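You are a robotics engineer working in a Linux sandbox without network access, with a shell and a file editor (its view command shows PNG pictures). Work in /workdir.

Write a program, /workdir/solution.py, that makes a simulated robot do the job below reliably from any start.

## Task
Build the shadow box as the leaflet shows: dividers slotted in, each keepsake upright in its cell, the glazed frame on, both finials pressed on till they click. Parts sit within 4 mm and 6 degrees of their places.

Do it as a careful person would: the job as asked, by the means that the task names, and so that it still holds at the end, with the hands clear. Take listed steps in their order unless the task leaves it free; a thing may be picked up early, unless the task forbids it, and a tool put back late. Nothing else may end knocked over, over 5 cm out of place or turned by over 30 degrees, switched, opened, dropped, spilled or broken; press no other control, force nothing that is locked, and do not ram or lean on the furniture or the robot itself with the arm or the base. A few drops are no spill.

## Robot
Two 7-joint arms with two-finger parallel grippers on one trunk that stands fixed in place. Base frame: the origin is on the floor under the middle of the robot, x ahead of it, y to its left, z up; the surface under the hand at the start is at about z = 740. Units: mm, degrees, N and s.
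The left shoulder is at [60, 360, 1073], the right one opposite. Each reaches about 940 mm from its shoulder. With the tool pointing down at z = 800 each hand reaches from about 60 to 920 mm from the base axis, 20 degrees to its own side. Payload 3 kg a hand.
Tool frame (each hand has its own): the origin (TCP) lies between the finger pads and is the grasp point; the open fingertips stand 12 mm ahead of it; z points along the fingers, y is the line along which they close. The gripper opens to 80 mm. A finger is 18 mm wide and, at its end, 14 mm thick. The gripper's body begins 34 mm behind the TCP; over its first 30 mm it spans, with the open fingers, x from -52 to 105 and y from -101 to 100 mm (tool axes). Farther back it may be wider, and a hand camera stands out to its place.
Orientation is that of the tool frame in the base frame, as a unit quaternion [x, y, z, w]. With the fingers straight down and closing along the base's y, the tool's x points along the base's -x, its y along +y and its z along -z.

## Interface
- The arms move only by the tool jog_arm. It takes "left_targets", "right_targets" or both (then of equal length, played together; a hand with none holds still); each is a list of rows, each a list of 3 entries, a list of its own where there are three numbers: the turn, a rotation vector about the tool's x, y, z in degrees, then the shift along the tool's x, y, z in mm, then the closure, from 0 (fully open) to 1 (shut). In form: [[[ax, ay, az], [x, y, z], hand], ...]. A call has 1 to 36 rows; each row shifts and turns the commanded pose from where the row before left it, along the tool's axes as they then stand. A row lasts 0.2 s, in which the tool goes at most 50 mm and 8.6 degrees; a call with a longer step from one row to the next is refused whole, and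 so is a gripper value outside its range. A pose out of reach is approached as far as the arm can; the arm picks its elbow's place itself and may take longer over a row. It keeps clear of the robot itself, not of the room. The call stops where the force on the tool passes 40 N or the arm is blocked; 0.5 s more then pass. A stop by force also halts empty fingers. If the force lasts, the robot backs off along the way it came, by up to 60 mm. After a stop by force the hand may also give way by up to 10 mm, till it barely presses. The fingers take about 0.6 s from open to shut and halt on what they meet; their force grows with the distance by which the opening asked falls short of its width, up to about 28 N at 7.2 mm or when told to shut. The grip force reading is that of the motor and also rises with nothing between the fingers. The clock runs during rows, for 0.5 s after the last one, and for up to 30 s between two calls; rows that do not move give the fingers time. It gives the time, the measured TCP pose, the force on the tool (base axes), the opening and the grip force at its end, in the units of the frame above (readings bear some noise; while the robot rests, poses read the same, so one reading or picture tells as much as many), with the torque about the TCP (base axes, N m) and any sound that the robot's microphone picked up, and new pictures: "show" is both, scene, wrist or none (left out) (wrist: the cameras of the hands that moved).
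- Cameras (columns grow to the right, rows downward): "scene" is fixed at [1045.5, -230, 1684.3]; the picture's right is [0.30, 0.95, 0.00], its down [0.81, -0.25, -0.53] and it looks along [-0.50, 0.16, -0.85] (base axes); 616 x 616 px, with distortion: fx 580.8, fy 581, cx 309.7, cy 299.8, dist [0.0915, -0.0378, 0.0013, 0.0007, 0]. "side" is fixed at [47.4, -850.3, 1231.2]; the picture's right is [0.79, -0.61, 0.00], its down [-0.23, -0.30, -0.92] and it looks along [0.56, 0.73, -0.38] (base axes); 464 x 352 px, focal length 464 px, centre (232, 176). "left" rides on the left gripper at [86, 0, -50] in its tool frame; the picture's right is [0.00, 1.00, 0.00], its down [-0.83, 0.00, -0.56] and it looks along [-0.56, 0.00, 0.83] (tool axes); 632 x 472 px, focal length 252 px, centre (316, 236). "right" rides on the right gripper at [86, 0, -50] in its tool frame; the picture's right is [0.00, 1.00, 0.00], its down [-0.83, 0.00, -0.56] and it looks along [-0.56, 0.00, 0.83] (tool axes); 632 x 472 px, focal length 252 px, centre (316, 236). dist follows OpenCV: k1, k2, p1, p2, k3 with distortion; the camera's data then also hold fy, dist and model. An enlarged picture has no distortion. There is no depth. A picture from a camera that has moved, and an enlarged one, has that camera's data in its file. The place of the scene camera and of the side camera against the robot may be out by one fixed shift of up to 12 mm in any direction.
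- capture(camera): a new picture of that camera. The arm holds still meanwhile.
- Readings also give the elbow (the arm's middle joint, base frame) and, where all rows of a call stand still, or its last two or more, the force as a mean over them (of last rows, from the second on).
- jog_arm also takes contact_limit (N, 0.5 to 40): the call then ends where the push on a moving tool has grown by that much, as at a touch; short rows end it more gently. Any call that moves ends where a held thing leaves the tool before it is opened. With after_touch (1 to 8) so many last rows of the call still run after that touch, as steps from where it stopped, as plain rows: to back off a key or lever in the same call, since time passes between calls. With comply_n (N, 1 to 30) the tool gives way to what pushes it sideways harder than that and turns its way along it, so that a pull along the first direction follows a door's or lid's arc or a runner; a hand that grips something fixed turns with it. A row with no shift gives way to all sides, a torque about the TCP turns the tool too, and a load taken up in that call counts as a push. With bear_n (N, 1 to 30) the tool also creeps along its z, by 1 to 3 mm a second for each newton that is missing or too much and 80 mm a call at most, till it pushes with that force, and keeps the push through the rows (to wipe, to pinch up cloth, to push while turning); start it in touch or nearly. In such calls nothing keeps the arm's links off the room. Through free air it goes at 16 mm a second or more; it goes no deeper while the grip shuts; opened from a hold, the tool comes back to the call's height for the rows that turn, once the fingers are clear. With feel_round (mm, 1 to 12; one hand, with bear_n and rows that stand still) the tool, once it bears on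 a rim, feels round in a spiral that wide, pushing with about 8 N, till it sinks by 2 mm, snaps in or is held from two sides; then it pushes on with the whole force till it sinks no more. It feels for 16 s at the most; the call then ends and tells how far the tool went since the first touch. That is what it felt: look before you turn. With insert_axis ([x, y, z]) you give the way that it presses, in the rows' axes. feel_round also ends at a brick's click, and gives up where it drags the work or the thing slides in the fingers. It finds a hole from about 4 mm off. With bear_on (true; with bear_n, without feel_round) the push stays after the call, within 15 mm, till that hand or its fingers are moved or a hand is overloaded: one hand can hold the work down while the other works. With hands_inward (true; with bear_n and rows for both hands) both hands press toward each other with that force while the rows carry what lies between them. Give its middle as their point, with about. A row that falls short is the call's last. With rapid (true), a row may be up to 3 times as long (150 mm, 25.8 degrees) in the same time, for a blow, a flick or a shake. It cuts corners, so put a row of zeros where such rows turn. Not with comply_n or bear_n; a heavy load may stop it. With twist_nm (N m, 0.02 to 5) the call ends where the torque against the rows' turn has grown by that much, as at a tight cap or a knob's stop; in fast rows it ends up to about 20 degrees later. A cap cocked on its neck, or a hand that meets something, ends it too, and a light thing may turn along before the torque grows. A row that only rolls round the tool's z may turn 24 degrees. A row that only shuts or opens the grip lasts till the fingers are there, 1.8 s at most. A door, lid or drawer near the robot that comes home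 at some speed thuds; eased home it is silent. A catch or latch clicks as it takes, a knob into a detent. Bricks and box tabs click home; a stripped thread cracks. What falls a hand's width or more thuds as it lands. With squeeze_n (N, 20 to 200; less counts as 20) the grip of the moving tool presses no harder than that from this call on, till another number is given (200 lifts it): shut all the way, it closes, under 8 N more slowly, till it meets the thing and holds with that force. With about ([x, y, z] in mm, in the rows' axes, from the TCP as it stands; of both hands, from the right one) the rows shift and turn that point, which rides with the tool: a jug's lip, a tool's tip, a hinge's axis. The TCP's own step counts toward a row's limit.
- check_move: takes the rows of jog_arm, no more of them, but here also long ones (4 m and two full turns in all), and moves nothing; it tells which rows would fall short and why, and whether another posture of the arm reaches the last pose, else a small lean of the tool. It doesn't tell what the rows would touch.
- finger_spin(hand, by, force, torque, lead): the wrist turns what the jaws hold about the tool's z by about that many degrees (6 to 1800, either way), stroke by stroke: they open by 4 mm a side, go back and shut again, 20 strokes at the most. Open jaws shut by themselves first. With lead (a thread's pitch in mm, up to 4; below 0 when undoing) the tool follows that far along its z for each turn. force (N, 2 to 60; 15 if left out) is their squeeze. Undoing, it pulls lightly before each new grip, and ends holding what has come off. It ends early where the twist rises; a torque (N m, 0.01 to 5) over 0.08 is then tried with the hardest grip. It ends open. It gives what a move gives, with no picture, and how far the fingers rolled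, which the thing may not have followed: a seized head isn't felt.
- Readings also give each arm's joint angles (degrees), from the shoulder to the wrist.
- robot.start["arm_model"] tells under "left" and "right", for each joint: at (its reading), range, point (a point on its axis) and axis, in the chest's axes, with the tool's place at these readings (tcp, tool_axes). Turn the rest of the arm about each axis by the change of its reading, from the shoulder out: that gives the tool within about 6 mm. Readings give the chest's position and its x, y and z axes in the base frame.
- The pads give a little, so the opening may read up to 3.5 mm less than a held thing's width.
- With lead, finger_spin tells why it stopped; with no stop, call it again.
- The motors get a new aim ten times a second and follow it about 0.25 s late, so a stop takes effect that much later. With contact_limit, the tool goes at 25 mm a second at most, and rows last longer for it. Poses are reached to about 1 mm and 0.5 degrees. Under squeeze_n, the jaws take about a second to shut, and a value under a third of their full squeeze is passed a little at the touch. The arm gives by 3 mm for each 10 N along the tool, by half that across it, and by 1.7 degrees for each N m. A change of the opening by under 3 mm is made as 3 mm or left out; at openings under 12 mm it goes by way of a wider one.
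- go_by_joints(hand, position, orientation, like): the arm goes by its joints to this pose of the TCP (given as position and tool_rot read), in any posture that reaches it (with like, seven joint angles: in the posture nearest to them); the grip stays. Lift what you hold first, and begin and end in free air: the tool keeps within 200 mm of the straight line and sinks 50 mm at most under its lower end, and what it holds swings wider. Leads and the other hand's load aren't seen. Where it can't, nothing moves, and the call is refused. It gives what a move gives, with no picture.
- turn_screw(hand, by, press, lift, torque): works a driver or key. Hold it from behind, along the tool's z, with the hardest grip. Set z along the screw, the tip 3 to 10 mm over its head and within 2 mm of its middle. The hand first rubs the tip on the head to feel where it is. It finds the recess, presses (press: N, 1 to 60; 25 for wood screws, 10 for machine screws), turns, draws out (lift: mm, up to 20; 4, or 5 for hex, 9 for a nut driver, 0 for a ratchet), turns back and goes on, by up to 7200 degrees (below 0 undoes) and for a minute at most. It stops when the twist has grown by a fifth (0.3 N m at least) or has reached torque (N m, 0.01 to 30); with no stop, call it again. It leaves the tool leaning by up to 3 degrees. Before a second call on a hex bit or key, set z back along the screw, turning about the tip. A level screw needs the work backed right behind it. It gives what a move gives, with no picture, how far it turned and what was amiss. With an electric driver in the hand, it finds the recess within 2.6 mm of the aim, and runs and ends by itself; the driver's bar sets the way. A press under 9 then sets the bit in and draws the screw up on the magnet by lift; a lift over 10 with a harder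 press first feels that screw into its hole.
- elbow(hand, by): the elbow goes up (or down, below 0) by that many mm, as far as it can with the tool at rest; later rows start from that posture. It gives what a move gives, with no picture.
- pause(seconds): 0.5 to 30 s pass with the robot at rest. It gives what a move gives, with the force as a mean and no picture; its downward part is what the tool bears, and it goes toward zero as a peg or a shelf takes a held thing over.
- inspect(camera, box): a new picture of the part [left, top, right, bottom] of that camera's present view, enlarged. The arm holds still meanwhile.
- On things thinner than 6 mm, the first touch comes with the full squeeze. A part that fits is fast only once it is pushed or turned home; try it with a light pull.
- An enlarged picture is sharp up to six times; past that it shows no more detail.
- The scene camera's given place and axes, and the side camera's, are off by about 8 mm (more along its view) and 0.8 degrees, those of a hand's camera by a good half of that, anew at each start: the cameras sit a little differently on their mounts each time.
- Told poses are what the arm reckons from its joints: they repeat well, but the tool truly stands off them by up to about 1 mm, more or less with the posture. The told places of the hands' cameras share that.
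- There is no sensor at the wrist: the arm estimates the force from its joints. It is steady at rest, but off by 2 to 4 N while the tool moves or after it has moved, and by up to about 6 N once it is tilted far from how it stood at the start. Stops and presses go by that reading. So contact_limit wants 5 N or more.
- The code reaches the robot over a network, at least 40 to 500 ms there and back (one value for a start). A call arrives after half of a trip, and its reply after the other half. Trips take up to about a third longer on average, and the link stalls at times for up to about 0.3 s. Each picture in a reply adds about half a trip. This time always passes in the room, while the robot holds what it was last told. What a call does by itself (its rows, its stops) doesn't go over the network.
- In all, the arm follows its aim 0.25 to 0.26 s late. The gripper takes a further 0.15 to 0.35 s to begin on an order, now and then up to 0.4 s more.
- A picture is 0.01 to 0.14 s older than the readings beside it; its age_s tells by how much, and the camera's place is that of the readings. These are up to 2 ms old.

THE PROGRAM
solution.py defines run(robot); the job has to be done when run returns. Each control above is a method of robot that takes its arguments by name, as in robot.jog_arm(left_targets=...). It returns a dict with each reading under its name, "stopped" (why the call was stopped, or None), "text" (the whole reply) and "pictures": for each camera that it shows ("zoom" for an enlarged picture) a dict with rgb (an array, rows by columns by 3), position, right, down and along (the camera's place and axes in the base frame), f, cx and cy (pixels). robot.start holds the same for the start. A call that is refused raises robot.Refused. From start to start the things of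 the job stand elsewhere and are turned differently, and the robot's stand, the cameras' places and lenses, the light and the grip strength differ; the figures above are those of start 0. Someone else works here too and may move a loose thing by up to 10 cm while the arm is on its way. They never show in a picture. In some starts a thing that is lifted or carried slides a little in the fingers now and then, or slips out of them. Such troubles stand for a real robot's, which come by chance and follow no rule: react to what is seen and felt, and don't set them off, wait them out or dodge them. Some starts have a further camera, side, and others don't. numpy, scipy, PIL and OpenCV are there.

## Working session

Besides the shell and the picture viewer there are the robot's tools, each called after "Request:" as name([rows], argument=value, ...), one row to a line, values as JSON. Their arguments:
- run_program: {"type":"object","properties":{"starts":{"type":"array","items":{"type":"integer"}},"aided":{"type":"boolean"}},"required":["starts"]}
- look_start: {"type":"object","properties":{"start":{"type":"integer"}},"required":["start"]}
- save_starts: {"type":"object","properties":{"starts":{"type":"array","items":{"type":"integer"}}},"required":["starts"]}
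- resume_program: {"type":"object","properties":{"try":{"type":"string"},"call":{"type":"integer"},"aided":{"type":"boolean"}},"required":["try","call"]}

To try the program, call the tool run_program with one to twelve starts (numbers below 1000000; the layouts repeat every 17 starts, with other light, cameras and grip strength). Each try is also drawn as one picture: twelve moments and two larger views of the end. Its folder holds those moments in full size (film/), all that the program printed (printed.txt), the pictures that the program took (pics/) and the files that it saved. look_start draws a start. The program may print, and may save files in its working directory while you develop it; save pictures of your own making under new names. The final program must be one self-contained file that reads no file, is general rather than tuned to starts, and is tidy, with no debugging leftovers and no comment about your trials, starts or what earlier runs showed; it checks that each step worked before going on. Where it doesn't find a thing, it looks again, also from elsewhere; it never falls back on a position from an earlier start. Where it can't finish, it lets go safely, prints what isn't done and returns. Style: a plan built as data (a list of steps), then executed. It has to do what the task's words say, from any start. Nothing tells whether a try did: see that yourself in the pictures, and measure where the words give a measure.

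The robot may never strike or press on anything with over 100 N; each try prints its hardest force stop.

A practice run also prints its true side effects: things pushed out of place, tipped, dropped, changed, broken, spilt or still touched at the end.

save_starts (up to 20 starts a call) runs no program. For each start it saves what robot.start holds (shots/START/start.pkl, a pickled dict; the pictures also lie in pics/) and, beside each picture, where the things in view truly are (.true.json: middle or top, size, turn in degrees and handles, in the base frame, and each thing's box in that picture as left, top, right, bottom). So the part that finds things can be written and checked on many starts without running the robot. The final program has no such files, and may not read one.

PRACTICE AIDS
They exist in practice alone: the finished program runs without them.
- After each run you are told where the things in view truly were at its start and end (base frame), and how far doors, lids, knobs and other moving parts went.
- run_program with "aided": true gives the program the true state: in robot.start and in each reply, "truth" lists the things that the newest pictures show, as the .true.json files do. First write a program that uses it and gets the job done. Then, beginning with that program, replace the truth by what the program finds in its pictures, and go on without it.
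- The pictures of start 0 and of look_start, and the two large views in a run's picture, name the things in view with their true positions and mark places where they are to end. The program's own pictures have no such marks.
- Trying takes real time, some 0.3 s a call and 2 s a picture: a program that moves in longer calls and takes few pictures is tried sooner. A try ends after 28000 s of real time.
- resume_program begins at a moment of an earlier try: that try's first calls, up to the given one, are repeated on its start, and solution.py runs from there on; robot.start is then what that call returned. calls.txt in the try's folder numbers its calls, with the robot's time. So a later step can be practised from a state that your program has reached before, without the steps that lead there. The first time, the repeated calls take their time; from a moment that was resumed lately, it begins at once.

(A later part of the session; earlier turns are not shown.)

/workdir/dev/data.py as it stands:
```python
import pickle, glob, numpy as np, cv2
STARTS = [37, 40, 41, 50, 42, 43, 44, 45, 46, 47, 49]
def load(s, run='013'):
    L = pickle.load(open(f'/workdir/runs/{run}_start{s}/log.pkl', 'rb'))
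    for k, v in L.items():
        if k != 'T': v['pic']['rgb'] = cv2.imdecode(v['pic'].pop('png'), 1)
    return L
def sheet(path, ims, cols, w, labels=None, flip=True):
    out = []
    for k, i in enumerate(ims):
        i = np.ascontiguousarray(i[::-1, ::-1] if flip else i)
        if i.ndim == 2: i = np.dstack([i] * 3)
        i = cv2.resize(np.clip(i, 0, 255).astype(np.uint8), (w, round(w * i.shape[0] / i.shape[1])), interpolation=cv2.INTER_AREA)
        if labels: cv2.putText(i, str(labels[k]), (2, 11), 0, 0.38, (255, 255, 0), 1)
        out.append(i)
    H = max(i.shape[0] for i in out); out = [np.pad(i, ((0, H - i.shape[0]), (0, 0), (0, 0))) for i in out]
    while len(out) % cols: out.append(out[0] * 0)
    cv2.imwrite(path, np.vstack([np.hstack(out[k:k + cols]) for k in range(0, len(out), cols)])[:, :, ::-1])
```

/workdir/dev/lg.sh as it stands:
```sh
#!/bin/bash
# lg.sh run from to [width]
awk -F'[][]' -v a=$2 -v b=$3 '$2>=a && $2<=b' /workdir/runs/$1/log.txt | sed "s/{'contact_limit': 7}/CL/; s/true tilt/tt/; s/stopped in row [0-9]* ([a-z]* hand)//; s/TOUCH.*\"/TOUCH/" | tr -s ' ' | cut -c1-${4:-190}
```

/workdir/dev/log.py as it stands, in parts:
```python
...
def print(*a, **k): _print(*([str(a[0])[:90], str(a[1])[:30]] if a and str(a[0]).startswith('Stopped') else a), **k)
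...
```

```bash
cd /workdir && cat src/p3*
```

```text
# ---------------------------------------------------------------- pictures


def ramp(values, zero, one):
    return np.clip((values - zero) / (one - zero), 0, 1)


def fill_hull(image, pixels, value):
    hull = cv2.convexHull(np.clip(pixels * 16, -1e6, 1e6).round().astype(np.int32))
    cv2.fillConvexPoly(image, hull, value, shift=4)


class View:
    """A picture of a hand's camera, together with where that hand stood."""

    def __init__(self, picture, arm):
        self.arm, self.tool, self.opening, self.load = arm, arm.measured, arm.opening, arm.load_hulls()
        u, _, v = np.linalg.svd(np.stack([picture[k] for k in ('right', 'down', 'along')], 1))
        self.told = Pose(picture['position'], u @ v)
        self.f = picture['f']
        self.centre = np.array([picture['cx'], picture['cy']]) - 0.5
        self.raw = cv2.GaussianBlur(picture['rgb'].astype(np.float32), (0, 0), 0.7)
        self.size = np.array(self.raw.shape[1::-1])

    @property
    def camera(self):
        return self.told @ self.arm.mount

    @property
    def rgb(self):
        return self.raw * self.arm.white_balance

    def project(self, points, camera=None):
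        seen = (camera or self.camera).inverse(points)
        return seen[..., :2] / np.maximum(seen[..., 2:], 1.0) * self.f + self.centre

    def sample(self, image, pixels):
        """The image's values at these pixels; NaN outside it."""
        rows = pixels.reshape(len(pixels), -1, 2).astype(np.float32)
        values = cv2.remap(image.astype(np.float32), rows, None, cv2.INTER_LINEAR, borderValue=(np.nan,) * 4)
        return values.reshape(pixels.shape[:-1] + image.shape[2:])

    def clear_of(self, hulls=()):
        """1 where neither the gripper nor one of these convex bodies is in the way, else NaN."""
        clear = np.ones(self.raw.shape[:2], np.float32)
        inner = self.opening / 2 - 1
        fingers = [[*corners((-10, 10), (side * inner, side * (inner + 17)), (-6, 13)),
                    *corners((-13, 13), (side * (inner + 8), side * (inner + 52)), (-36,))]
                   for side in (-1, 1)]
        palm = corners((-52, 24), (-101, 101), (-34, -40))
        for hull in [*map(self.tool, fingers), self.tool(palm), *self.load, *hulls]:
            if self.camera.inverse(hull)[:, 2].max() > 1:
                fill_hull(clear, self.project(hull), np.nan)
        return clear

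    def colours(self, distance):
        """Each pixel's chroma (two numbers) and log2 brightness against the 40 mm or so round it."""
        rgb = self.rgb
        top = rgb.max(2)
        shrink = min(1.0, distance / self.f / 4)
        small = cv2.resize(np.minimum(top, 255), None, fx=shrink, fy=shrink, interpolation=cv2.INTER_AREA)
        around = cv2.resize(cv2.medianBlur(small.astype(np.uint8), 21).astype(np.float32), tuple(self.size))
        hue = np.radians(cv2.cvtColor(rgb, cv2.COLOR_RGB2HSV)[..., 0])
        chroma = (top - rgb.min(2)) / (top + 8)
        return np.dstack([chroma * np.cos(hue), chroma * np.sin(hue), np.log2((top + 4) / (around + 4))])


# ---------------------------------------------------------------- straight-edged things


def box_edges(kind, eye):
    """The edges that bound a box and its hollow as seen from `eye`: (start, end, outward)."""
    edges = []
    for shape, sense in ((kind.outside, 1), (kind.inside, -1)):
        if not shape:
            continue
        half, low, high = np.array([*shape[:2], 0]), shape[2], shape[3]
        facing = {(axis, side): eye[axis] * side > half[axis] for axis in (0, 1) for side in SIDES}
        for (axis, side), faces_eye in facing.items():
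            out, along = np.eye(3)[axis] * side, np.eye(3)[1 - axis] * half * 0.87
            middle = out * half + Z * (low if faces_eye == (sense > 0) else high)
            edges.append((middle - along, middle + along, out * sense))
        for x, y in itertools.product(SIDES, SIDES):
            if sense > 0 and high - low > 20 and facing[0, x] != facing[1, y]:
                corner = half * (x, y, 0)
                edges.append((corner + Z * (low + 3), corner + Z * (high - 3), np.array([x, y, 0])))
    return edges


class EdgePoints:
    """Points of a model's edges, each with the pixel where a view shows that edge."""

    def __init__(self, view, kind, pose, reach):
        edges = box_edges(kind, pose.inverse(view.camera.p))
        start, end, outward = (np.array(part)[:, None] for part in zip(*edges))
        points = start + (end - start) * np.linspace(0, 1, 30)[:, None]
        pixels = view.project(pose(points))
        along = view.project(pose(points + (end - start) * 1e-3)) - pixels
        normals = along[..., ::-1] * (-1, 1) / (np.linalg.norm(along, axis=2, keepdims=True) + 1e-9)
        normals *= np.sign(((view.project(pose(points + outward)) - pixels) * normals).sum(2))[..., None]
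        scale = view.f / np.linalg.norm(pose(points) - view.camera.p, axis=2)
        steps = np.linspace(-1, 1, 41) * np.maximum(reach * scale, 2.5)[..., None]
        rays = pixels[:, :, None] + normals[:, :, None] * steps[..., None]
        width = np.maximum(steps[..., 1:2, None] - steps[..., :1, None], 0.75) * normals[:, :, None]
        image = view.rgb * view.clear_of()[..., None]
        before, after = view.sample(image, rays - width), view.sample(image, rays + width)
        change = np.nan_to_num(before - after)
        fall = change @ kind.tint if reach > 2 else np.linalg.norm(change, axis=3) / 1.7
        light = np.nan_to_num(before + after).mean(3) / 2
        contrast = fall / (light + 25)
        votes = uniform_filter1d(np.minimum(contrast, 0.6), 9 if reach > 2 else 3, axis=1)
        best = np.clip(votes.argmax(2), 1, 39)[..., None]
        near = np.abs(np.arange(41) - best) * (steps[..., 1:2] - steps[..., :1]) <= 1.6
        weights = (np.maximum(fall, 0) * light) ** 2 * near + 1e-9
        offsets = (weights * steps).sum(2) / weights.sum(2)
        self.visible = np.isfinite(view.sample(image, pixels)[..., 0])
        found = self.visible & (np.take_along_axis(contrast, best, 2)[..., 0] > 0.025)
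        self.view, self.points, self.normals = view, points[found], normals[found]
        self.pixels = (pixels + normals * offsets[..., None])[found]
        self.scale = scale[found]

    def errors(self, pose, camera=None):
        """By how many mm each point misses its edge."""
        gap = self.view.project(pose(self.points), camera) - self.pixels
        return (gap * self.normals).sum(1) / self.scale


def least_squares(errors, start, leeway, tolerance):
    """Robust Gauss-Newton; `leeway` is how far each number is expected to lie from zero."""
    x, leeway = np.array(start, float), np.array(leeway, float)
    for _ in range(5):
        r = errors(x)
        J = np.stack([(errors(x + step) - r) / 1e-3 for step in np.eye(len(x)) * 1e-3], 1)
        weighted = J.T / (1 + (r / tolerance) ** 2) ** 2 / 8
        x -= np.linalg.solve(weighted @ J + np.diag(leeway ** -2), weighted @ r + x / leeway ** 2)
    return x


def narrowing(reach):
    return [r for r in (36, 22, 14, 9, 5, 3) if r <= reach] + [1.8, 1.2, 1.2]


def agreement(found, errors):
    """The share of the visible edge points that lie where the model has them."""
    return (np.abs(errors) < 0.6).sum() / max(sum(f.visible.sum() for f in found), 30)


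def best_fit(fits):
    return max(fits, key=lambda fit: fit[1])


def fit_edges(kind, pose, views, reach, leeway=(20, 20, 0.01, 0.01, 0.01, 10)):
    """The pose near this one that lays the kind's edges on those in the views, and how well."""
    change = np.zeros(6)
    for span in narrowing(reach):
        found = [EdgePoints(view, kind, pose.nudged(change), span) for view in views]

        def errors(x):
            return np.concatenate([f.errors(pose.nudged(x)) for f in found])

        change = least_squares(errors, change, leeway, span / 2.5)
    return pose.nudged(change), agreement(found, errors(change))


def calibrate(arm, case, views):
    """From views of the empty case: its pose, how well that fits, and the camera's seat on the hand."""
    case, x = case.at_height(MAT_Z), np.zeros(12)
    leeway = [4, 4, 8, 0.5, 0.5, 0.5, 30, 30, 0.5, 0.01, 0.01, 10]
    for span in [36, *narrowing(36)]:
        arm.mount = Pose().nudged(x[:6])
        found = [EdgePoints(view, CASE, case.nudged(x[6:]), span) for view in views]

        def errors(y):
            return np.concatenate([f.errors(case.nudged(y[6:]), f.view.told.nudged(y[:6])) for f in found])

        x = least_squares(errors, x, leeway, span / 2.5)
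    return case.nudged(x[6:]), agreement(found, errors(x)), Pose().nudged(x[:6])
```

```bash
cd /workdir && for s in 119 120 129 131 132; do echo "== $s"; n=$(grep -m1 'SETBACK the short' runs/020_start$s/log.txt | sed 's/^\[\([0-9]*\)\].*/\1/'); dev/lg.sh 020_start$s $((n-55)) $n 170 | grep -v align | grep -v elbow | uniq | grep -E 'examined|transfer|jog|picked|STEP|SETB|edges case'; done
```

```text
== 119
[202] examined short divider [712.1 220.4 751.9] yaw 90.3 tilt 1.2 ERR [ 0.1 0.2 -0.7] tt 0 yaw -90.0
[208] edges case [206, 208] shift [-0.1 -0.2 -0. ] -0.01 tilt 0.0 q 0.83 ERR [-0.2 0.5 0.5] tt 0 yaw -89.0
[208] edges case [206, 208] shift [-0.1 -0.2 -0. ] -0.01 tilt 0.0 q 0.84 ERR [-0.2 0.5 0.5] tt 0 yaw -89.0
[208] transfer left cost 4.4 open 18.5 drop 0 grip [ 0. 0. 25.] pick [712.1 219.9 776.8] [ 1.2 0. -0. -89.7] put [640.9 -81.5 779. ] [ 0. 0. -0. 0.7]
[213] jog left CL [712.2, 219.9, 776.4] F [-0.4, 0.2, 0.9] w 18.2 []
[215] picked w 3.4 short [-0.1 0. -0.3]
[217] edges case [217] shift [ 0. 0.2 -0.5] -0.03 tilt 0.0 q 0.81 ERR [-0.2 0.7 -0. ] tt 0 yaw -89.0
[223] jog left CL [640.6, -81.9, 778.7] F [-0.6, 0.0, 3.1] w 3.4 []
[230] edges case [228, 230] shift [-0.2 0.1 -0. ] -0.01 tilt 0.0 q 0.85 ERR [-0.3 0.6 0.5] tt 0 yaw -89.0
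[230] edges case [228, 230] shift [-0.2 0.1 -0. ] -0.01 tilt 0.0 q 0.84 ERR [-0.3 0.6 0.5] tt 0 yaw -89.0
[230] examined case [640.2 -48.5 748. ] yaw -89.3 tilt 0.0 ERR [-0.3 0.6 0.5] tt 0 yaw -89.0
[235] examined short divider [640.8 -81.3 752.9] yaw 0.6 tilt 1.5 ERR [ 0.2 0.7 -0.6] tt 0 yaw 1.0
[242] edges case [240, 242] shift [ 0.3 1.1 -0. ] -0.02 tilt 0.0 q 0.88 ERR [0. 1.7 0.5] tt 0 yaw -89.0
[242] transfer right cost 2.2 open 18.5 drop 0 grip [ 0. 0. 25.] pick [641.5 -81.3 777.9] [-0. 1.5 0. 0.6] put [640.6 -81.5 779. ] [ 0. 0. -0. 0.7]
[249] jog right CL [641.8, -81.2, 777.7] F [1.8, -1.2, 2.6] w 19.0 []
[251] picked w 3.4 short [-0.3 0. -0.1]
[253] edges case [253] shift [ 0. 0.4 -0.4] -0.02 tilt 0.0 q 0.79 ERR [0. 2.1 0.1] tt 0 yaw -89.0
[256] jog right CL [642.4, -80.4, 788.9] F [0.4, -0.1, 2.0] w 3.4 [": TOUCH]
[256] SETBACK the short divider would not go down
== 120
[149] jog left CL [594.9, 269.4, 776.0] F [-1.6, -0.3, 1.4] w 7.7 []
[151] picked w 3.5 short [-0.1 0. -0. ]
[153] edges case [153] shift [-0.2 -1.5 -0.4] 0.03 tilt 0.0 q 0.80 ERR [-0.8 -1.6 0.1] tt 0 yaw -90.0
[159] jog left CL [562.4, 0.1, 778.8] F [-1.5, 1.8, 0.7] w 3.5 []
[166] edges case [164, 166] shift [ 0.6 0.1 -0. ] 0.10 tilt 0.0 q 0.70 ERR [0. 0.1 0.5] tt 0 yaw -90.0
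[166] edges case [164, 166] shift [ 0.6 0.1 -0. ] 0.10 tilt 0.0 q 0.71 ERR [0.1 0. 0.5] tt 0 yaw -90.0
[166] examined case [592.6 -0. 748. ] yaw -89.7 tilt 0.0 ERR [0.1 0. 0.5] tt 0 yaw -90.0
[171] examined long divider [563.5 -1.9 754. ] yaw -89.9 tilt 0.0 ERR [ 0.5 -1.9 0.5] tt 0 yaw -90.0
[171] STEP 2 short divider at (33, 0) in the case
[176] examined short divider [663.5 269.6 751.1] yaw 89.9 tilt 1.0 ERR [ 0.5 -0.6 -1.4] tt 0 yaw -90.0
[182] edges case [180, 182] shift [ 0.1 0. -0. ] 0.04 tilt 0.0 q 0.74 ERR [0.1 0.1 0.5] tt 0 yaw -90.0
[182] transfer left cost 3.5 open 18.5 drop 0 grip [ 0. 0. 25.] pick [663.5 269.2 776.1] [ 1. -0. 0. -90.1] put [592.8 -33. 779. ] [-0. 0. 0. 0.3]
[188] jog left CL [663.9, 269.1, 775.6] F [-0.2, -0.9, -0.4] w 18.7 []
[190] picked w 3.5 short [-0. 0. -0.3]
[192] edges case [192] shift [-0.5 0.2 -0.7] -0.05 tilt 0.0 q 0.78 ERR [-0.4 0.3 -0.2] tt 0 yaw -90.0
[198] jog left CL [592.6, -33.1, 802.6] F [0.6, 0.3, 0.4] w 3.5 [": TOUCH]
[202] jog left CL [594.1, -33.7, 795.1] F [-0.6, 0.4, -0.1] w 3.5 [": TOUCH]
[202] SETBACK the short divider would not go down
== 129
[179] examined short divider [645.9 269.8 751.8] yaw 90.0 tilt 1.1 ERR [-0.1 -0.4 -0.7] tt 0 yaw -90.0
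[185] edges case [183, 185] shift [ 0. -0.1 -0. ] -0.01 tilt 0.0 q 0.86 ERR [-0.4 0.2 0.5] tt 0 yaw -90.0
[185] transfer left cost 11.7 open 18.5 drop 0 grip [16. 0. 25.] pick [645.9 285.3 777. ] [ 1.1 0. -0. -90. ] put [524.1 33.3 779. ] [-0. -0. 0. 0.]
[189] jog left CL [646.7, 285.8, 777.0] F [0.2, -0.4, 2.0] w 19.0 []
[191] picked w 3.4 short [ 0.5 -0. -0.1]
[193] edges case [193] shift [ 0.5 0.4 -0.2] -0.04 tilt 0.0 q 0.64 ERR [0.1 0.6 0.3] tt 0 yaw -90.0
[199] jog left CL [523.1, 33.3, 779.0] F [-0.6, 0.7, 4.2] w 3.4 []
[206] edges case [204, 206] shift [ 0.1 0.3 -0. ] 0.03 tilt 0.0 q 0.82 ERR [-0.2 0.6 0.5] tt 0 yaw -90.0
[206] examined case [540.3 0.5 748. ] yaw -89.9 tilt 0.0 ERR [-0.2 0.6 0.5] tt 0 yaw -90.0
[211] examined short divider [540.4 34.5 751.7] yaw -179.2 tilt 2.8 ERR [ 2. 1.5 -1.8] tt 0 yaw 0.0
[217] edges case [215, 217] shift [-0.1 -0.2 -0. ] 0.00 tilt 0.0 q 0.81 ERR [-0.3 0.3 0.5] tt 0 yaw -90.0
[217] edges case [215, 217] shift [-0.1 -0.2 -0. ] 0.01 tilt 0.0 q 0.81 ERR [-0.3 0.3 0.5] tt 0 yaw -90.0
[217] transfer left cost 0.3 open 18.5 drop 0 grip [ 0. 0. 25.] pick [541.6 34.5 776.6] [-0. 2.8 0. 0.8] put [540.2 33.5 779. ] [-0. 0. 0. 0.1]
[224] jog left CL [541.1, 34.3, 776.3] F [0.2, -0.2, 1.8] w 18.7 []
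[226] picked w 3.4 short [-0.7 0. -0.5]
[228] edges case [228] shift [-0.1 1.3 -0.2] 0.11 tilt 0.0 q 0.83 ERR [0.6 0.7 0.3] tt 0 yaw -90.0
[234] jog left CL [540.0, 33.1, 787.0] F [-0.5, 0.4, 1.9] w 3.4 [": TOUCH]
[234] SETBACK the short divider would not go down
== 131
[174] examined short divider [490.4 -33.2 752.1] yaw -0.3 tilt 1.9 ERR [ 0.9 -0.2 -1.4] tt 0 yaw 0.0
[180] edges case [178, 180] shift [ 0.3 -0. -0. ] -0.01 tilt 0.0 q 0.68 ERR [0.9 0.3 0.5] tt 0 yaw -90.0
[180] transfer left cost 1.5 open 18.5 drop 0 grip [ 0. 0. 25.] pick [491.3 -33.1 777.1] [-0.1 1.9 0. -0.3] put [490.3 -32.8 779. ] [-0. -0. 0. 0.3]
[186] jog left CL [490.7, -32.9, 776.8] F [0.0, -2.0, 0.1] w 18.7 []
[188] picked w 3.6 short [-0.6 0. -0.1]
[190] edges case [190] shift [-0.9 -0.1 -0.3] -0.00 tilt 0.0 q 0.86 ERR [-0.1 0.2 0.2] tt 0 yaw -90.0
[196] jog left CL [490.0, -32.7, 778.8] F [0.1, -1.9, 3.0] w 3.6 []
[203] edges case [201, 203] shift [-0.1 -0.4 -0. ] 0.00 tilt 0.0 q 0.60 ERR [ 0.7 -0.2 0.5] tt 0 yaw -90.0
[203] edges case [201, 203] shift [-0.1 -0.4 -0. ] 0.00 tilt 0.0 q 0.61 ERR [ 0.7 -0.2 0.5] tt 0 yaw -90.0
[203] examined case [490.2 -0.2 748. ] yaw -89.7 tilt 0.0 ERR [ 0.7 -0.2 0.5] tt 0 yaw -90.0
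[208] examined short divider [489.3 -32.5 752.5] yaw 1.0 tilt 1.6 ERR [-0.4 0.5 -1.1] tt 0 yaw 0.0
[214] edges case [212, 214] shift [ 0. 0.4 -0. ] 0.01 tilt 0.0 q 0.69 ERR [0.7 0.2 0.5] tt 0 yaw -90.0
[214] edges case [212, 214] shift [ 0. 0.3 -0. ] 0.01 tilt 0.0 q 0.69 ERR [0.7 0.2 0.5] tt 0 yaw -90.0
[214] transfer left cost 1.5 open 18.5 drop 0 grip [ 0. 0. 25.] pick [489.9 -32.5 777.4] [-0. 1.6 0. 1. ] put [490.4 -33.2 779. ] [-0. -0. 0. 0.3]
[221] jog left CL [490.7, -32.2, 777.1] F [-0.3, -1.9, 0.1] w 18.1 []
[223] picked w 3.6 short [ 0. -0. -1.]
[225] edges case [225] shift [-1. 0.8 -0.5] 0.18 tilt 0.0 q 0.84 ERR [-0.2 -0. -0. ] tt 0 yaw -90.0
[229] jog left CL [490.9, -32.6, 787.2] F [-0.6, -2.3, 0.4] w 3.6 [": TOUCH]
[229] SETBACK the short divider would not go down
== 132
[109] edges case [107, 109] shift [-0.6 0.4 -0. ] 0.06 tilt 0.0 q 0.70 ERR [-0.3 0.6 0.5] tt 0 yaw -90.0
[109] edges case [107, 109] shift [-0.6 0.4 -0. ] 0.06 tilt 0.0 q 0.71 ERR [-0.3 0.6 0.5] tt 0 yaw -90.0
[109] transfer left cost 7.6 open 18.5 drop 0 grip [ 0. 0. 25.] pick [694.5 269.6 778. ] [ 0. -0. 0. -89.4] put [661.9 0. 779. ] [ 0. 0. -0. -89.7]
[116] jog left CL [694.7, 269.2, 777.7] F [1.9, 0.7, 0.8] w 18.9 []
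[118] picked w 3.4 short [ 0.4 0. -0.1]
[120] edges case [120] shift [ 0.2 -1.1 -0.4] -0.03 tilt 0.0 q 0.67 ERR [-0.1 -0.5 0.1] tt 0 yaw -90.0
[125] jog left CL [660.9, -0.4, 778.8] F [0.7, 0.2, 3.1] w 3.4 []
[132] edges case [130, 132] shift [ 0.1 -0.5 0. ] -0.03 tilt 0.0 q 0.75 ERR [-0.2 0.1 0.5] tt 0 yaw -90.0
[132] examined case [690.3 0.1 748. ] yaw -89.7 tilt 0.0 ERR [-0.2 0.1 0.5] tt 0 yaw -90.0
[137] examined long divider [661.1 -1.3 754. ] yaw -89.4 tilt 0.0 ERR [ 0.1 -2.3 0.5] tt 0 yaw -90.0
[137] STEP 2 short divider at (33, 0) in the case
[142] examined short divider [762.5 270.1 753. ] yaw 90.7 tilt 0.0 ERR [0.5 0.1 0.5] tt 0 yaw -90.0
[148] edges case [146, 148] shift [ 0.4 -0. 0. ] 0.03 tilt 0.0 q 0.82 ERR [0.2 0.2 0.5] tt 0 yaw -90.0
[148] transfer left cost 3.3 open 18.5 drop 0 grip [ 0. 0. 25.] pick [762.5 270.1 778. ] [ 0. -0. 0. -89.3] put [690.5 -32.9 779. ] [ 0. -0. 0. 0.3]
[152] jog left CL [762.3, 269.8, 777.9] F [0.9, 0.3, 1.1] w 18.6 []
[154] picked w 3.4 short [0.3 0. 0. ]
[156] edges case [156] shift [-0.3 -0. -0.3] -0.03 tilt 0.0 q 0.83 ERR [-0.1 0.1 0.2] tt 0 yaw -90.0
[162] jog left CL [691.8, -32.6, 790.0] F [0.0, 0.8, 0.3] w 3.4 [": TOUCH]
[162] SETBACK the short divider would not go down
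```

```bash
cd /workdir && dev/lg.sh 020_start132 148 245 190 | uniq | grep -v 'edges short'; cat dev/log.py
```

```text
[148] edges case [146, 148] shift [ 0.4 -0. 0. ] 0.03 tilt 0.0 q 0.82 ERR [0.2 0.2 0.5] tt 0 yaw -90.0
[148] transfer left cost 3.3 open 18.5 drop 0 grip [ 0. 0. 25.] pick [762.5 270.1 778. ] [ 0. -0. 0. -89.3] put [690.5 -32.9 779. ] [ 0. -0. 0. 0.3]
[150] align [0.3 0.1 0.2] [-0.16, -0.0, 0.0, -0.1] aim [0. 0. 0.]
[152] jog left CL [762.3, 269.8, 777.9] F [0.9, 0.3, 1.1] w 18.6 []
[154] picked w 3.4 short [0.3 0. 0. ]
[156] edges case [156] shift [-0.3 -0. -0.3] -0.03 tilt 0.0 q 0.83 ERR [-0.1 0.1 0.2] tt 0 yaw -90.0
[161] align [-0.6 0.5 -0.2] [-0.0, -0.0, 0.0, -0.12] aim [0. 0. 0.]
[162] jog left CL [691.8, -32.6, 790.0] F [0.0, 0.8, 0.3] w 3.4 [": TOUCH]
[162] SETBACK the short divider would not go down
[164] jog left CL [761.4, 270.1, 777.8] F [-0.4, 1.3, 1.4] w 3.4 []
[173] edges case [171, 173] shift [-0.3 0. -0. ] -0.03 tilt 0.0 q 0.77 ERR [-0.1 0.2 0.5] tt 0 yaw -90.0
[173] examined case [690.4 0.1 748. ] yaw -89.7 tilt 0.0 ERR [-0.1 0.2 0.5] tt 0 yaw -90.0
[178] examined short divider [761.9 270.3 753. ] yaw -89.3 tilt 0.0 ERR [-0.1 0.3 0.5] tt 0 yaw -90.0
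[178] misplacement [423.5 1. ]
[184] edges case [182, 184] shift [0.9 0.1 0. ] 0.03 tilt 0.0 q 0.69 ERR [0.8 0.3 0.5] tt 0 yaw -90.0
[184] transfer left cost 3.3 open 18.5 drop 0 grip [ 0. 0. 25.] pick [761.9 270.3 778. ] [ 0. -0. 0. -89.3] put [690.6 -32.9 779. ] [ 0. -0. 0. 0.3]
[189] align [0.5 0.5 0.3] [0.08, -0.08, 0.0, 0.23] aim [0. 0. 0.]
[191] jog left CL [762.0, 271.1, 777.4] F [0.0, 0.8, 0.4] w 18.9 []
[193] picked w 3.4 short [-0.8 0. -0.4]
[195] edges case [195] shift [-1. -0.2 -0.5] -0.02 tilt 0.0 q 0.87 ERR [-0.3 0. -0. ] tt 0 yaw -90.0
[200] align [ 0.2 -0.2 -0.7] [-0.23, 0.34, 0.0, -0.12] aim [0. 0. 0.]
[201] jog left CL [691.0, -32.7, 789.7] F [1.1, 1.1, 0.1] w 3.4 [": TOUCH]
[201] SETBACK the short divider would not go down
[203] jog left CL [761.8, 271.4, 777.8] F [0.7, -0.2, 0.1] w 3.4 []
[212] edges case [210, 212] shift [-0.3 0.1 -0. ] -0.01 tilt 0.0 q 0.80 ERR [0.5 0.3 0.5] tt 0 yaw -90.0
[212] examined case [691. 0.3 748. ] yaw -89.7 tilt 0.0 ERR [0.5 0.3 0.5] tt 0 yaw -90.0
[217] examined short divider [762.4 270.6 752.1] yaw -88.6 tilt 1.3 ERR [ 0.3 -0.7 -0.4] tt 0 yaw -89.0
[217] misplacement [423.2 3.8]
[223] edges case [221, 223] shift [-0.4 0.1 -0. ] 0.05 tilt 0.0 q 0.89 ERR [0.1 0.4 0.5] tt 0 yaw -90.0
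[223] transfer left cost 3.4 open 18.5 drop 0 grip [ 0. 0. 25.] pick [762.3 270.1 777.1] [ 1.3 -0.1 0. -88.6] put [691.2 -32.7 779. ] [ 0. 0. -0. 0.3]
[228] align [ 0.3 -0.7 0.6] [-0.14, -0.01, 0.0, -0.41] aim [0. 0. 0.]
[230] jog left CL [762.6, 269.9, 777.6] F [0.5, 1.7, 1.2] w 18.9 []
[232] picked w 3.4 short [0.2 0. 0.3]
[234] edges case [234] shift [-0.2 -0.2 -0.3] -0.03 tilt 0.0 q 0.86 ERR [-0.1 0.2 0.2] tt 0 yaw -90.0
[239] align [-0.3 0.2 0.5] [0.11, 0.23, -0.0, -0.05] aim [0. 0. 0.]
[240] jog left CL [690.7, -32.2, 779.4] F [1.5, 0.2, 2.5] w 3.4 []


# ================================================================ DEV ONLY
import pickle, time, traceback, functools
np.set_printoptions(suppress=True, precision=1, linewidth=200)
_J = []; _F = None; _T = {}; _N = [0, 0.0]; _V = []; _SUM = []
def _log(*a): print(f'[{_N[0]}]', *a, file=_F, flush=True)
def _P(p): return 'None' if p is None else f'{p.p} yaw {p.yaw:.1f} tilt {p.tilt:.1f}'
class _Robot:
    def __init__(s, r): s._r = r; s.start = r.start; s.Refused = r.Refused; s._note(r.start)
    def _note(s, r):
        if r.get('truth'):
            _T['now'] = r['truth']
    def __getattr__(s, n):
        def f(**k):
            r = getattr(s._r, n)(**k); _N[0] += 1; s._note(r)
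            extra = [l.replace('the force on the tool changed by as much as was asked; the commanded pose now lies on the ', 'TOUCH ')[:300] for l in r['text'].split('\n') if not l.startswith(('left_', 'right_', 'chest', 'time_s', 'stops so')) and 'joints allow' not in l and l.strip()]
            if n in ('jog_arm', 'elbow'): _J.append((_N[0], n, *[(r[h + '_position'], r[h + '_tool_rot'], r[h + '_elbow'], r[h + '_joint angles']) for h in ('left', 'right')]))
            if n == 'elbow': _log('      elbow', k, _J[-2][2 + (k['hand'] == 'right')][2], r[k['hand'] + '_elbow'], extra)
            if any('leant' in e for e in extra) and 'LEANT' not in _SUM: _SUM.append('LEANT')
            if n == 'jog_arm':
                h = 'left' if 'left_targets' in k else 'right'; o = {a: b for a, b in k.items() if 'targets' not in a}
                if extra or o: _log('      jog', h, o, r[h + '_position'], 'F', r[h + '_ft_force'], 'w', r[h + '_gripper_width'], extra)
            elif n == 'check_move' and any('short' in x for x in r): _log('      check', r['text'][:160].replace('\n', ' '))
            return r
        return f
_KEY = {'ink bottle': 'bottle', 'watch face': 'watch', 'cotton reel': 'reel', 'china knob': 'knob', 'glazed frame': 'frame', 'long divider': 'teal', 'short divider': 'yellow'}
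def _truth(kind, pose):
    ts = [t for t in _T.get('now', []) if _KEY.get(kind.name, kind.name) in t['name']]
    if not ts or pose is None: return ''
    m = pose(kind.middle if kind is not CASE else (0, 9.5, 26.5)); t = min(ts, key=lambda t: np.linalg.norm(m - t['centre']))
    return f"ERR {m - t['centre']} true tilt {t['tilt']} yaw {t['yaw']}"
def _wrap(owner, name, after=None, before=None):
    old = owner[name] if isinstance(owner, dict) else getattr(owner, name)
    def new(*a, **k):
        if before: before(*a, **k)
        r = old(*a, **k)
        if after: after(r, *a, **k)
        return r
    if isinstance(owner, dict): owner[name] = new
    else: setattr(owner, name, new)
def _vinit(r, v, picture, arm):
    p = dict(picture); p['png'] = cv2.imencode('.png', p.pop('rgb'))[1]; v.n = _N[0]
    v.rec = dict(pic=p, n=_N[0], hand=arm.name, tool=(v.tool.p, v.tool.R), opening=v.opening, load=v.load, truth=_T.get('now')); _V.append(v.rec)
_wrap(View, '__init__', _vinit)
_wrap(Setback, '__init__', lambda r, s, *a: (_log('  SETBACK', *a), _SUM.append(f'{_N[0]}:' + str(a[0]).replace('the ', '')[:40])))
_wrap(globals(), 'calibrate', lambda r, arm, *a: _log('  calibrate', arm.name, _P(r[0]), f'q {r[1]:.2f}', r[2].p))
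_FITS = []
def _fe(r, kind, pose, views, reach, *a):
    _log('    edges', kind.name, [v.n for v in views], 'shift', r[0].p - pose.p, f'{r[0].yaw - pose.yaw:.2f} tilt {r[0].tilt:.1f} q {r[1]:.2f}', _truth(kind, r[0]))
    _FITS.append(dict(kind=kind.name, start=(pose.p, pose.R), end=(r[0].p, r[0].R), views=[v.n for v in views], reach=reach))
_wrap(globals(), 'fit_edges', _fe)
def _fr(r, patches, pose, reach):
    kind = patches[0].kind
    _log('    round', kind.name, [p.view.n for p in patches], 'shift', r(kind.middle) - pose(kind.middle), f'tilt {r.tilt:.0f} like', np.array([p.likeness(r) for p in patches]), _truth(kind, r))
    _FITS.append(dict(kind=kind.name, start=(pose.p, pose.R), end=(r.p, r.R), views=[p.view.n for p in patches], reach=reach, known=[(t.kind.name, t.pose.p, t.pose.R) for t in _T['b'].scene.known()]))
_wrap(globals(), 'fit_round', _fr)
_wrap(Surveyor, '__init__', lambda r, s, *a: _T.__setitem__('b', s))
_wrap(Surveyor, 'assign', lambda r, s, t, *a: _log('  assign', t.kind.name, r, _P(t.pose)))
_wrap(Builder, 'slide', before=lambda s, t, g: (_log('  SLIDE', t.kind.name, g - t.pose.p), _SUM.append(f'{_N[0]}:slide')))
_wrap(Builder, 'set_aside', before=lambda s, t, *a: (_log('  ASIDE', t.kind.name), _SUM.append(f'{_N[0]}:aside {t.kind.name}')))
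_wrap(Surveyor, 'examine', lambda r, s, t, *a, **k: _log('  examined', t.kind.name, _P(t.pose), _truth(t.kind, t.pose)))
_wrap(Builder, 'misplacement', lambda r, s, t, p: _log('  misplacement', np.array(r)))
def _state(s):
    return dict(arms={a.name: (a.mount.p, a.mount.R, a.white_balance) for a in s.arms}, mat=s.scene.mat and (s.scene.mat.p, s.scene.mat.R),
                things=[[q and (q.p, q.R) for q in (t.pose, t.place)] for t in (s.scene.case, s.scene.rack, *s.scene.parts)])
_STATES = {}
def _step(s, step): _log('STEP', PLAN.index(step), step); _STATES[PLAN.index(step)] = (_N[0], _state(s))
_wrap(Builder, 'carry_out', before=_step)
_wrap(Builder, 'pick_up', lambda r, s, t, tr: _log('  picked', f'w {tr.arm.opening}', 'short', tr.arm.load.pose.inverse.p - tr.grip.pose.p),
      lambda s, t, tr: _log('  transfer', tr.arm.name, f'cost {tr.cost:.1f} open {tr.opening} drop {tr.drop}', 'grip', tr.grip.pose.p, 'pick', tr.pick.p, tr.arm.attitude(tr.pick), 'put', tr.put.p, tr.arm.attitude(tr.put)))
_wrap(Builder, 'align', lambda r, s, arm, g: _log('    align', arm.measured.p - g.p, (arm.attitude(arm.measured) - arm.attitude(g)).round(2).tolist(), 'aim', arm.aim.p - g.p))
def _final(rb):
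    b = _T['b']; T = rb.capture(camera='scene')['truth']; c = [t for t in T if 'case' in t['name']]
    if not c or not b.scene.case.pose: return _SUM.insert(0, 'NO CASE SEEN')
    c = c[0]; C = Pose.level(*c['centre'][:2], 748, wrapped(c['yaw'], b.scene.case.pose.yaw, 180)) @ Pose((0, -9.5, 0)); out = []
    for st in PLAN:
        g = (C @ st.place)(st.kind.middle); ts = [t for t in T if _KEY.get(st.kind.name, st.kind.name) in t['name']]
        if not ts: out.append(st.kind.name[:6] + '?'); continue
        t = min(ts, key=lambda t: np.linalg.norm(g - t['centre'])); e = t['centre'] - g
        _log('FINAL', st.kind.name, e, t['tilt'])
        if 2.5 < np.linalg.norm(e) < 60 or (t['tilt'] > 3 and np.linalg.norm(e) < 60): out.append(f"{st.kind.name[:6]}{e}t{t['tilt']}")
    _SUM.insert(0, 'FINAL ' + ' '.join(out))
_run = run
_print = print
def print(*a, **k): _print(*([str(a[0])[:90], str(a[1])[:30]] if a and str(a[0]).startswith('Stopped') else a), **k)
RESUME = None
#RESUME#
def run(robot):
    global _F, PLAN
    _F = open('log.txt', 'w'); t0 = time.time(); _T['now'] = None; _T.pop('now')
    if RESUME:
        first, n, st = pickle.loads(RESUME); _N[0] = n
        def bearings(s):
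            for a in s.arms: a.mount = Pose(*st['arms'][a.name][:2]); a.white_balance = st['arms'][a.name][2]
            s.scene.mat = Pose(*st['mat'])
            for t, (p, q) in zip((s.scene.case, s.scene.rack, *s.scene.parts), st['things']): t.pose, t.place = p and Pose(*p), q and Pose(*q)
        Surveyor.get_bearings = bearings; old = Builder.carry_out
        Builder.carry_out = lambda s, step: old(s, step) if first <= PLAN.index(step) <= LAST else None
    try:
        rb = _Robot(robot); _run(rb)
        if 'now' in _T: _final(rb)
    except Exception: _log(traceback.format_exc()); print(traceback.format_exc()[-600:])
    finally:
        pickle.dump(dict(views=_V, joints=_J, fits=_FITS, states=_STATES, end=_state(_T['b'])), open('log.pkl', 'wb'))
        print(f'{time.time() - t0:.0f}s cpu {time.process_time():.0f}s n {_N[0]}', '; '.join(_SUM)[:330])
```

```bash
cd /workdir && cat dev/pv.py dev/ov.py; python dev/pv.py 020_start132 140 142 156 146
```

```text
import sys,pickle,cv2; sys.path.insert(0,'dev')
from data import sheet
L=pickle.load(open(f'runs/{sys.argv[1]}/log.pkl','rb')); ns=[a for a in sys.argv[2:]]
vs=[v for v in L['views'] if any((int(a.split('-')[0])<=v['n']<=int(a.split('-')[-1])) for a in ns)]
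sheet('view/a.png',[cv2.imdecode(v['pic']['png'],1) for v in vs],min(4,len(vs)),400,[f"{v['n']} {v['hand']}" for v in vs])
"""ov.py run n [n..]: views with the edge fit that ended at call n drawn in"""
exec(open('dev/r.py').read())
def overlay(v,kind,pose,reach=1.2,scale=1):
    im=np.clip(v.raw,0,255).astype(np.uint8).copy(); im=cv2.resize(im,None,fx=scale,fy=scale)
    e=EdgePoints(v,kind,pose,reach)
    for a,b,_ in box_edges(kind,pose.inverse(v.camera.p)):
        p=(v.project(pose([a,b]))*scale*16).round().astype(int); cv2.line(im,tuple(p[0]),tuple(p[1]),(255,0,255),1,cv2.LINE_AA,4)
    for p,r in zip(e.pixels,e.errors(pose)): cv2.circle(im,tuple((p*scale*16).round().astype(int)),20,(255,255,0) if abs(r)<.6 else (255,0,0),-1,cv2.LINE_AA,4)
    return im
if __name__=='__main__':
    R=Run(sys.argv[1]); ims=[]
    for n in sys.argv[2:]:
        f=[f for f in R.fits if f['views'][-1]==int(n)][-1]
        ims+=[overlay(R.view(k),KINDS[f['kind']],Pose(*f['end'])) for k in f['views']]
    sheet('view/a.png',ims,min(len(ims),2),632,['']*len(ims),flip=False)
```

View /workdir/view/a.png

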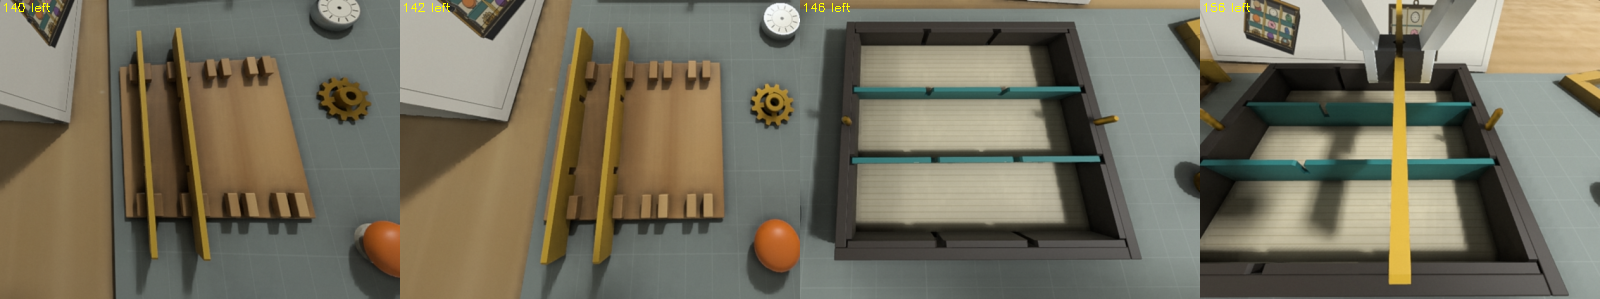

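```bash
cd /workdir && cat > solution.py <<'EOF'
def run(robot):
    r = robot.capture(camera='left')
    for t in r['truth']:
        if 'divider' in t['name'] or 'case' in t['name']: print({k: t[k] for k in t if k in ('name','centre','yaw','tilt')})
    print(r['left_position'], r['left_tool_rot'])
    robot.inspect(camera='left', box=[216,200,416,472])
    robot.inspect(camera='scene', box=[300,250,420,370])
EOF
```

```text
(no output)
```

Request:
resume_program(try="020_start132", call=162, aided=true)

```text
start 132: the program crashed; ended at 294 s after 1 calls; force stops 0; side effects: shadow short1 is still touched; picture: runs/021_start132/film.png
truly, at the start (base frame, mm): shadow box case middle [699.0, 0.0, 774.0], turned -90.0 degrees; long teal divider middle [694.0, 270.0, 766.0], turned -90.0 degrees; short yellow divider middle [762.0, 270.0, 766.0], turned -90.0 degrees; long teal divider middle [728.0, 270.0, 766.0], turned -90.0 degrees; short yellow divider middle [796.0, 270.0, 766.0], turned -90.0 degrees; red cotton reel middle [476.0, -135.0, 758.0], turned 108.0 degrees; white watch face middle [616.0, 162.0, 753.0], turned 162.0 degrees; tiny green ink bottle middle [577.0, 325.0, 760.0], turned -152.0 degrees; orange toadstool middle [638.0, 351.0, 761.0], turned 25.0 degrees; pink cast rose middle [476.0, -227.0, 753.0], turned 171.0 degrees; blue thimble middle [731.0, 412.0, 759.0], turned -4.0 degrees; gold cog middle [630.0, 244.0, 754.0], turned -176.0 degrees; purple china knob middle [640.0, -215.0, 759.0], turned -176.0 degrees; small brown nest middle [473.0, 111.0, 756.0], turned -85.0 degrees; glazed gold frame middle [717.0, -370.0, 754.0], turned 14.0 degrees; black finial middle [471.0, -46.0, 748.0],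 turned -2.0 degrees
truly, at the end (base frame, mm): shadow box case middle [700.0, 0.0, 774.0], turned -90.0 degrees; long teal divider middle [661.0, 1.0, 767.0], turned -90.0 degrees; short yellow divider middle [691.0, -33.0, 779.0], turned 0.0 degrees; long teal divider middle [719.0, 1.0, 767.0], turned -90.0 degrees; short yellow divider middle [796.0, 271.0, 766.0], turned -90.0 degrees; red cotton reel middle [476.0, -135.0, 758.0], turned 107.0 degrees; white watch face middle [616.0, 162.0, 753.0], turned 162.0 degrees; tiny green ink bottle middle [577.0, 325.0, 760.0], turned -152.0 degrees; orange toadstool middle [638.0, 351.0, 761.0], turned 25.0 degrees; pink cast rose middle [476.0, -227.0, 753.0], turned 171.0 degrees; blue thimble middle [731.0, 412.0, 759.0], turned -4.0 degrees; gold cog middle [630.0, 244.0, 754.0], turned -176.0 degrees; purple china knob middle [640.0, -215.0, 759.0], turned -176.0 degrees; small brown nest middle [473.0, 111.0, 756.0], turned -85.0 degrees; glazed gold frame middle [717.0, -370.0, 754.0], turned 14.0 degrees; black finial middle [471.0, -46.0, 748.0], turned -2.0 degrees
{'name': 'shadow box case', 'centre': [700.0, 0.0, 774.0], 'yaw': -90.0, 'tilt': 0}
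{'name': 'long teal divider', 'centre': [661.0, 1.0, 767.0], 'yaw': -90.0, 'tilt': 0}
{'name': 'short yellow divider', 'centre': [691.0, -33.0, 779.0], 'yaw': 0.0, 'tilt': 0}
{'name': 'long teal divider', 'centre': [719.0, 1.0, 767.0], 'yaw': -90.0, 'tilt': 0}
{'name': 'short yellow divider', 'centre': [796.0, 271.0, 766.0], 'yaw': -90.0, 'tilt': 0}
Traceback (most recent call last):
  File "solution.py", line 5, in run
    print(r['left_position'], r['left_tool_rot'])
          ~^^^^^^^^^^^^^^^^^
KeyError: 'left_position'
```

```bash
cd /workdir && dev/lg.sh 020_start120 198 296 170 | uniq | grep -v 'edges' | grep -v align; python dev/pv.py 020_start120 216 218 254 256
```

```text
[198] jog left CL [592.6, -33.1, 802.6] F [0.6, 0.3, 0.4] w 3.5 [": TOUCH]
[202] jog left CL [594.1, -33.7, 795.1] F [-0.6, 0.4, -0.1] w 3.5 [": TOUCH]
[202] SETBACK the short divider would not go down
[204] jog left CL [664.5, 270.2, 782.7] F [-0.9, 0.7, 1.7] w 3.5 [": TOUCH]
[213] examined case [592.6 -0. 748. ] yaw -89.7 tilt 0.0 ERR [0.1 0. 0.5] tt 0 yaw -90.0
[218] examined short divider [665.1 269. 751.8] yaw -90.0 tilt 1.0 ERR [ 0.1 -0.3 -0.7] tt 0 yaw -90.0
[218] misplacement [391.7 3.8]
[224] transfer left cost 3.5 open 18.5 drop 0 grip [ 0. 0. 25.] pick [665.1 268.5 776.8] [ 1. 0.1 -0. -90. ] put [592.8 -33. 779. ] [-0. 0. 0. 0.3]
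[231] jog left CL [665.1, 267.8, 776.0] F [1.4, 0.9, 0.9] w 18.0 []
[233] picked w 3.5 short [ 0.7 0. -1. ]
[240] jog left CL [592.5, -33.4, 794.9] F [-0.5, -0.1, 1.6] w 3.5 [": TOUCH]
[240] SETBACK the short divider would not go down
[242] jog left CL [667.1, 266.5, 793.2] F [-0.6, 1.2, -0.1] w 3.3 [": TOUCH]
[251] examined case [592.6 -0. 748. ] yaw -89.7 tilt 0.0 ERR [0.1 0. 0.5] tt 0 yaw -90.0
[256] examined short divider [661.6 268.1 753.5] yaw -90.9 tilt 12.9 ERR [ 7.6 -2.9 1.7] tt 90 yaw -91.0
[256] misplacement [388.7 20.7]
[262] transfer left cost 4.5 open 18.5 drop 0 grip [ 0. 0. 25.] pick [661.6 262.6 777.9] [ 12.9 0.1 -0. -90.8] put [592.8 -33. 779. ] [ 0. 0. -0. 0.3]
[269] jog left CL [662.0, 262.3, 780.5] F [-2.3, -0.8, 2.1] w 18.7 [": TOUCH]
[271] SETBACK the fingers missed the short divider
[278] examined case [592.7 -0.1 748. ] yaw -89.6 tilt 0.0 ERR [ 0.2 -0. 0.5] tt 0 yaw -90.0
[283] examined short divider [664. 267.5 754.3] yaw -93.5 tilt 14.3 ERR [10. -3.8 2.4] tt 90 yaw -90.0
[283] misplacement [387.2 22.2]
[289] transfer left cost 4.7 open 18.5 drop 0 grip [ 0. 0. 25.] pick [664. 261.3 778.5] [ 14.3 0.1 -0. -93.4] put [592.9 -33.1 779. ] [-0. 0. 0. 0.4]
[295] SETBACK the short divider has been moved
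```

```bash
cd /workdir && dev/lg.sh 020_start129 795 862 190 | uniq | grep -v 'edges' | grep -v align
```

```text
[798] assign finial True [ 347.1 -323.7 746. ] yaw 0.0 tilt 0.0
[806] round finial [802, 804, 806] shift [ 2.4 -2.3 1.4] tilt 30 like [2.3 2.7 2.7] ERR [ 0.5 1.1 -0.1] tt 0 yaw 26.0
[806] examined finial [ 349.4 -325.6 748.2] yaw 0.0 tilt 0.0 ERR [0.4 1.4 0.7] tt 0 yaw 26.0
[806] misplacement [468.9 46.3]
[812] transfer right cost 7.9 open 29 drop 0 grip [ 1.3 0. 16.1] pick [ 350.7 -325.6 764.3] [ 0. 8. -0. 0.] put [536.9 104.8 810.6] [-0.3 8. 0. 2.1]
[819] jog right CL [350.9, -325.7, 764.1] F [0.1, 1.1, 1.9] w 29.4 []
[821] picked w 13.3 short [ 0.2 0. -0.2]
[822] jog right {} [435.4, -127.1, 836.5] F [-1.5, -1.1, 0.1] w 0.0 [': the held thing left the tool; the commanded pose is now the measured one']
[822] SETBACK : the held thing left the tool; the commanded pose is now the measured one
[829] examined glazed frame [539.6 2.1 782. ] yaw -87.9 tilt 0.0 ERR [ 0.6 1.1 -0.2] tt 0 yaw -88.0
[836] round finial [832, 834, 836] shift [32.4 -7.5 -8.1] tilt 141 like [2.5 2.6 1.9] ERR [ 3.4 1.3 -7.6] tt 0 yaw 15.0
[836] examined finial [ 461.1 -133.8 755. ] yaw 170.4 tilt 141.0 ERR [ 3.4 1.3 -7.6] tt 0 yaw 15.0
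[836] misplacement [249.6 54.6]
[836] ASIDE finial
[836] SETBACK no hand can get at the finial
[843] examined glazed frame [539.5 1.8 782. ] yaw -87.9 tilt 0.0 ERR [ 0.5 0.8 -0.2] tt 0 yaw -88.0
[850] round finial [846, 848, 850] shift [-2.8 0. 7.4] tilt 11 like [2.9 2.6 2.8] ERR [ 0.5 1.3 -0.2] tt 0 yaw 15.0
[850] examined finial [ 463.6 -134.5 747.9] yaw 0.0 tilt 0.0 ERR [0.6 1.5 0.4] tt 0 yaw 15.0
[850] misplacement [249.9 46.6]
[856] transfer right cost 5.4 open 29 drop 0 grip [ 0. 0. 15.5] pick [ 463.6 -134.5 763.4] [ 0. 0. 0. 72.] put [535.7 104.8 810. ] [ 0. -0. 0. 2.1]
```

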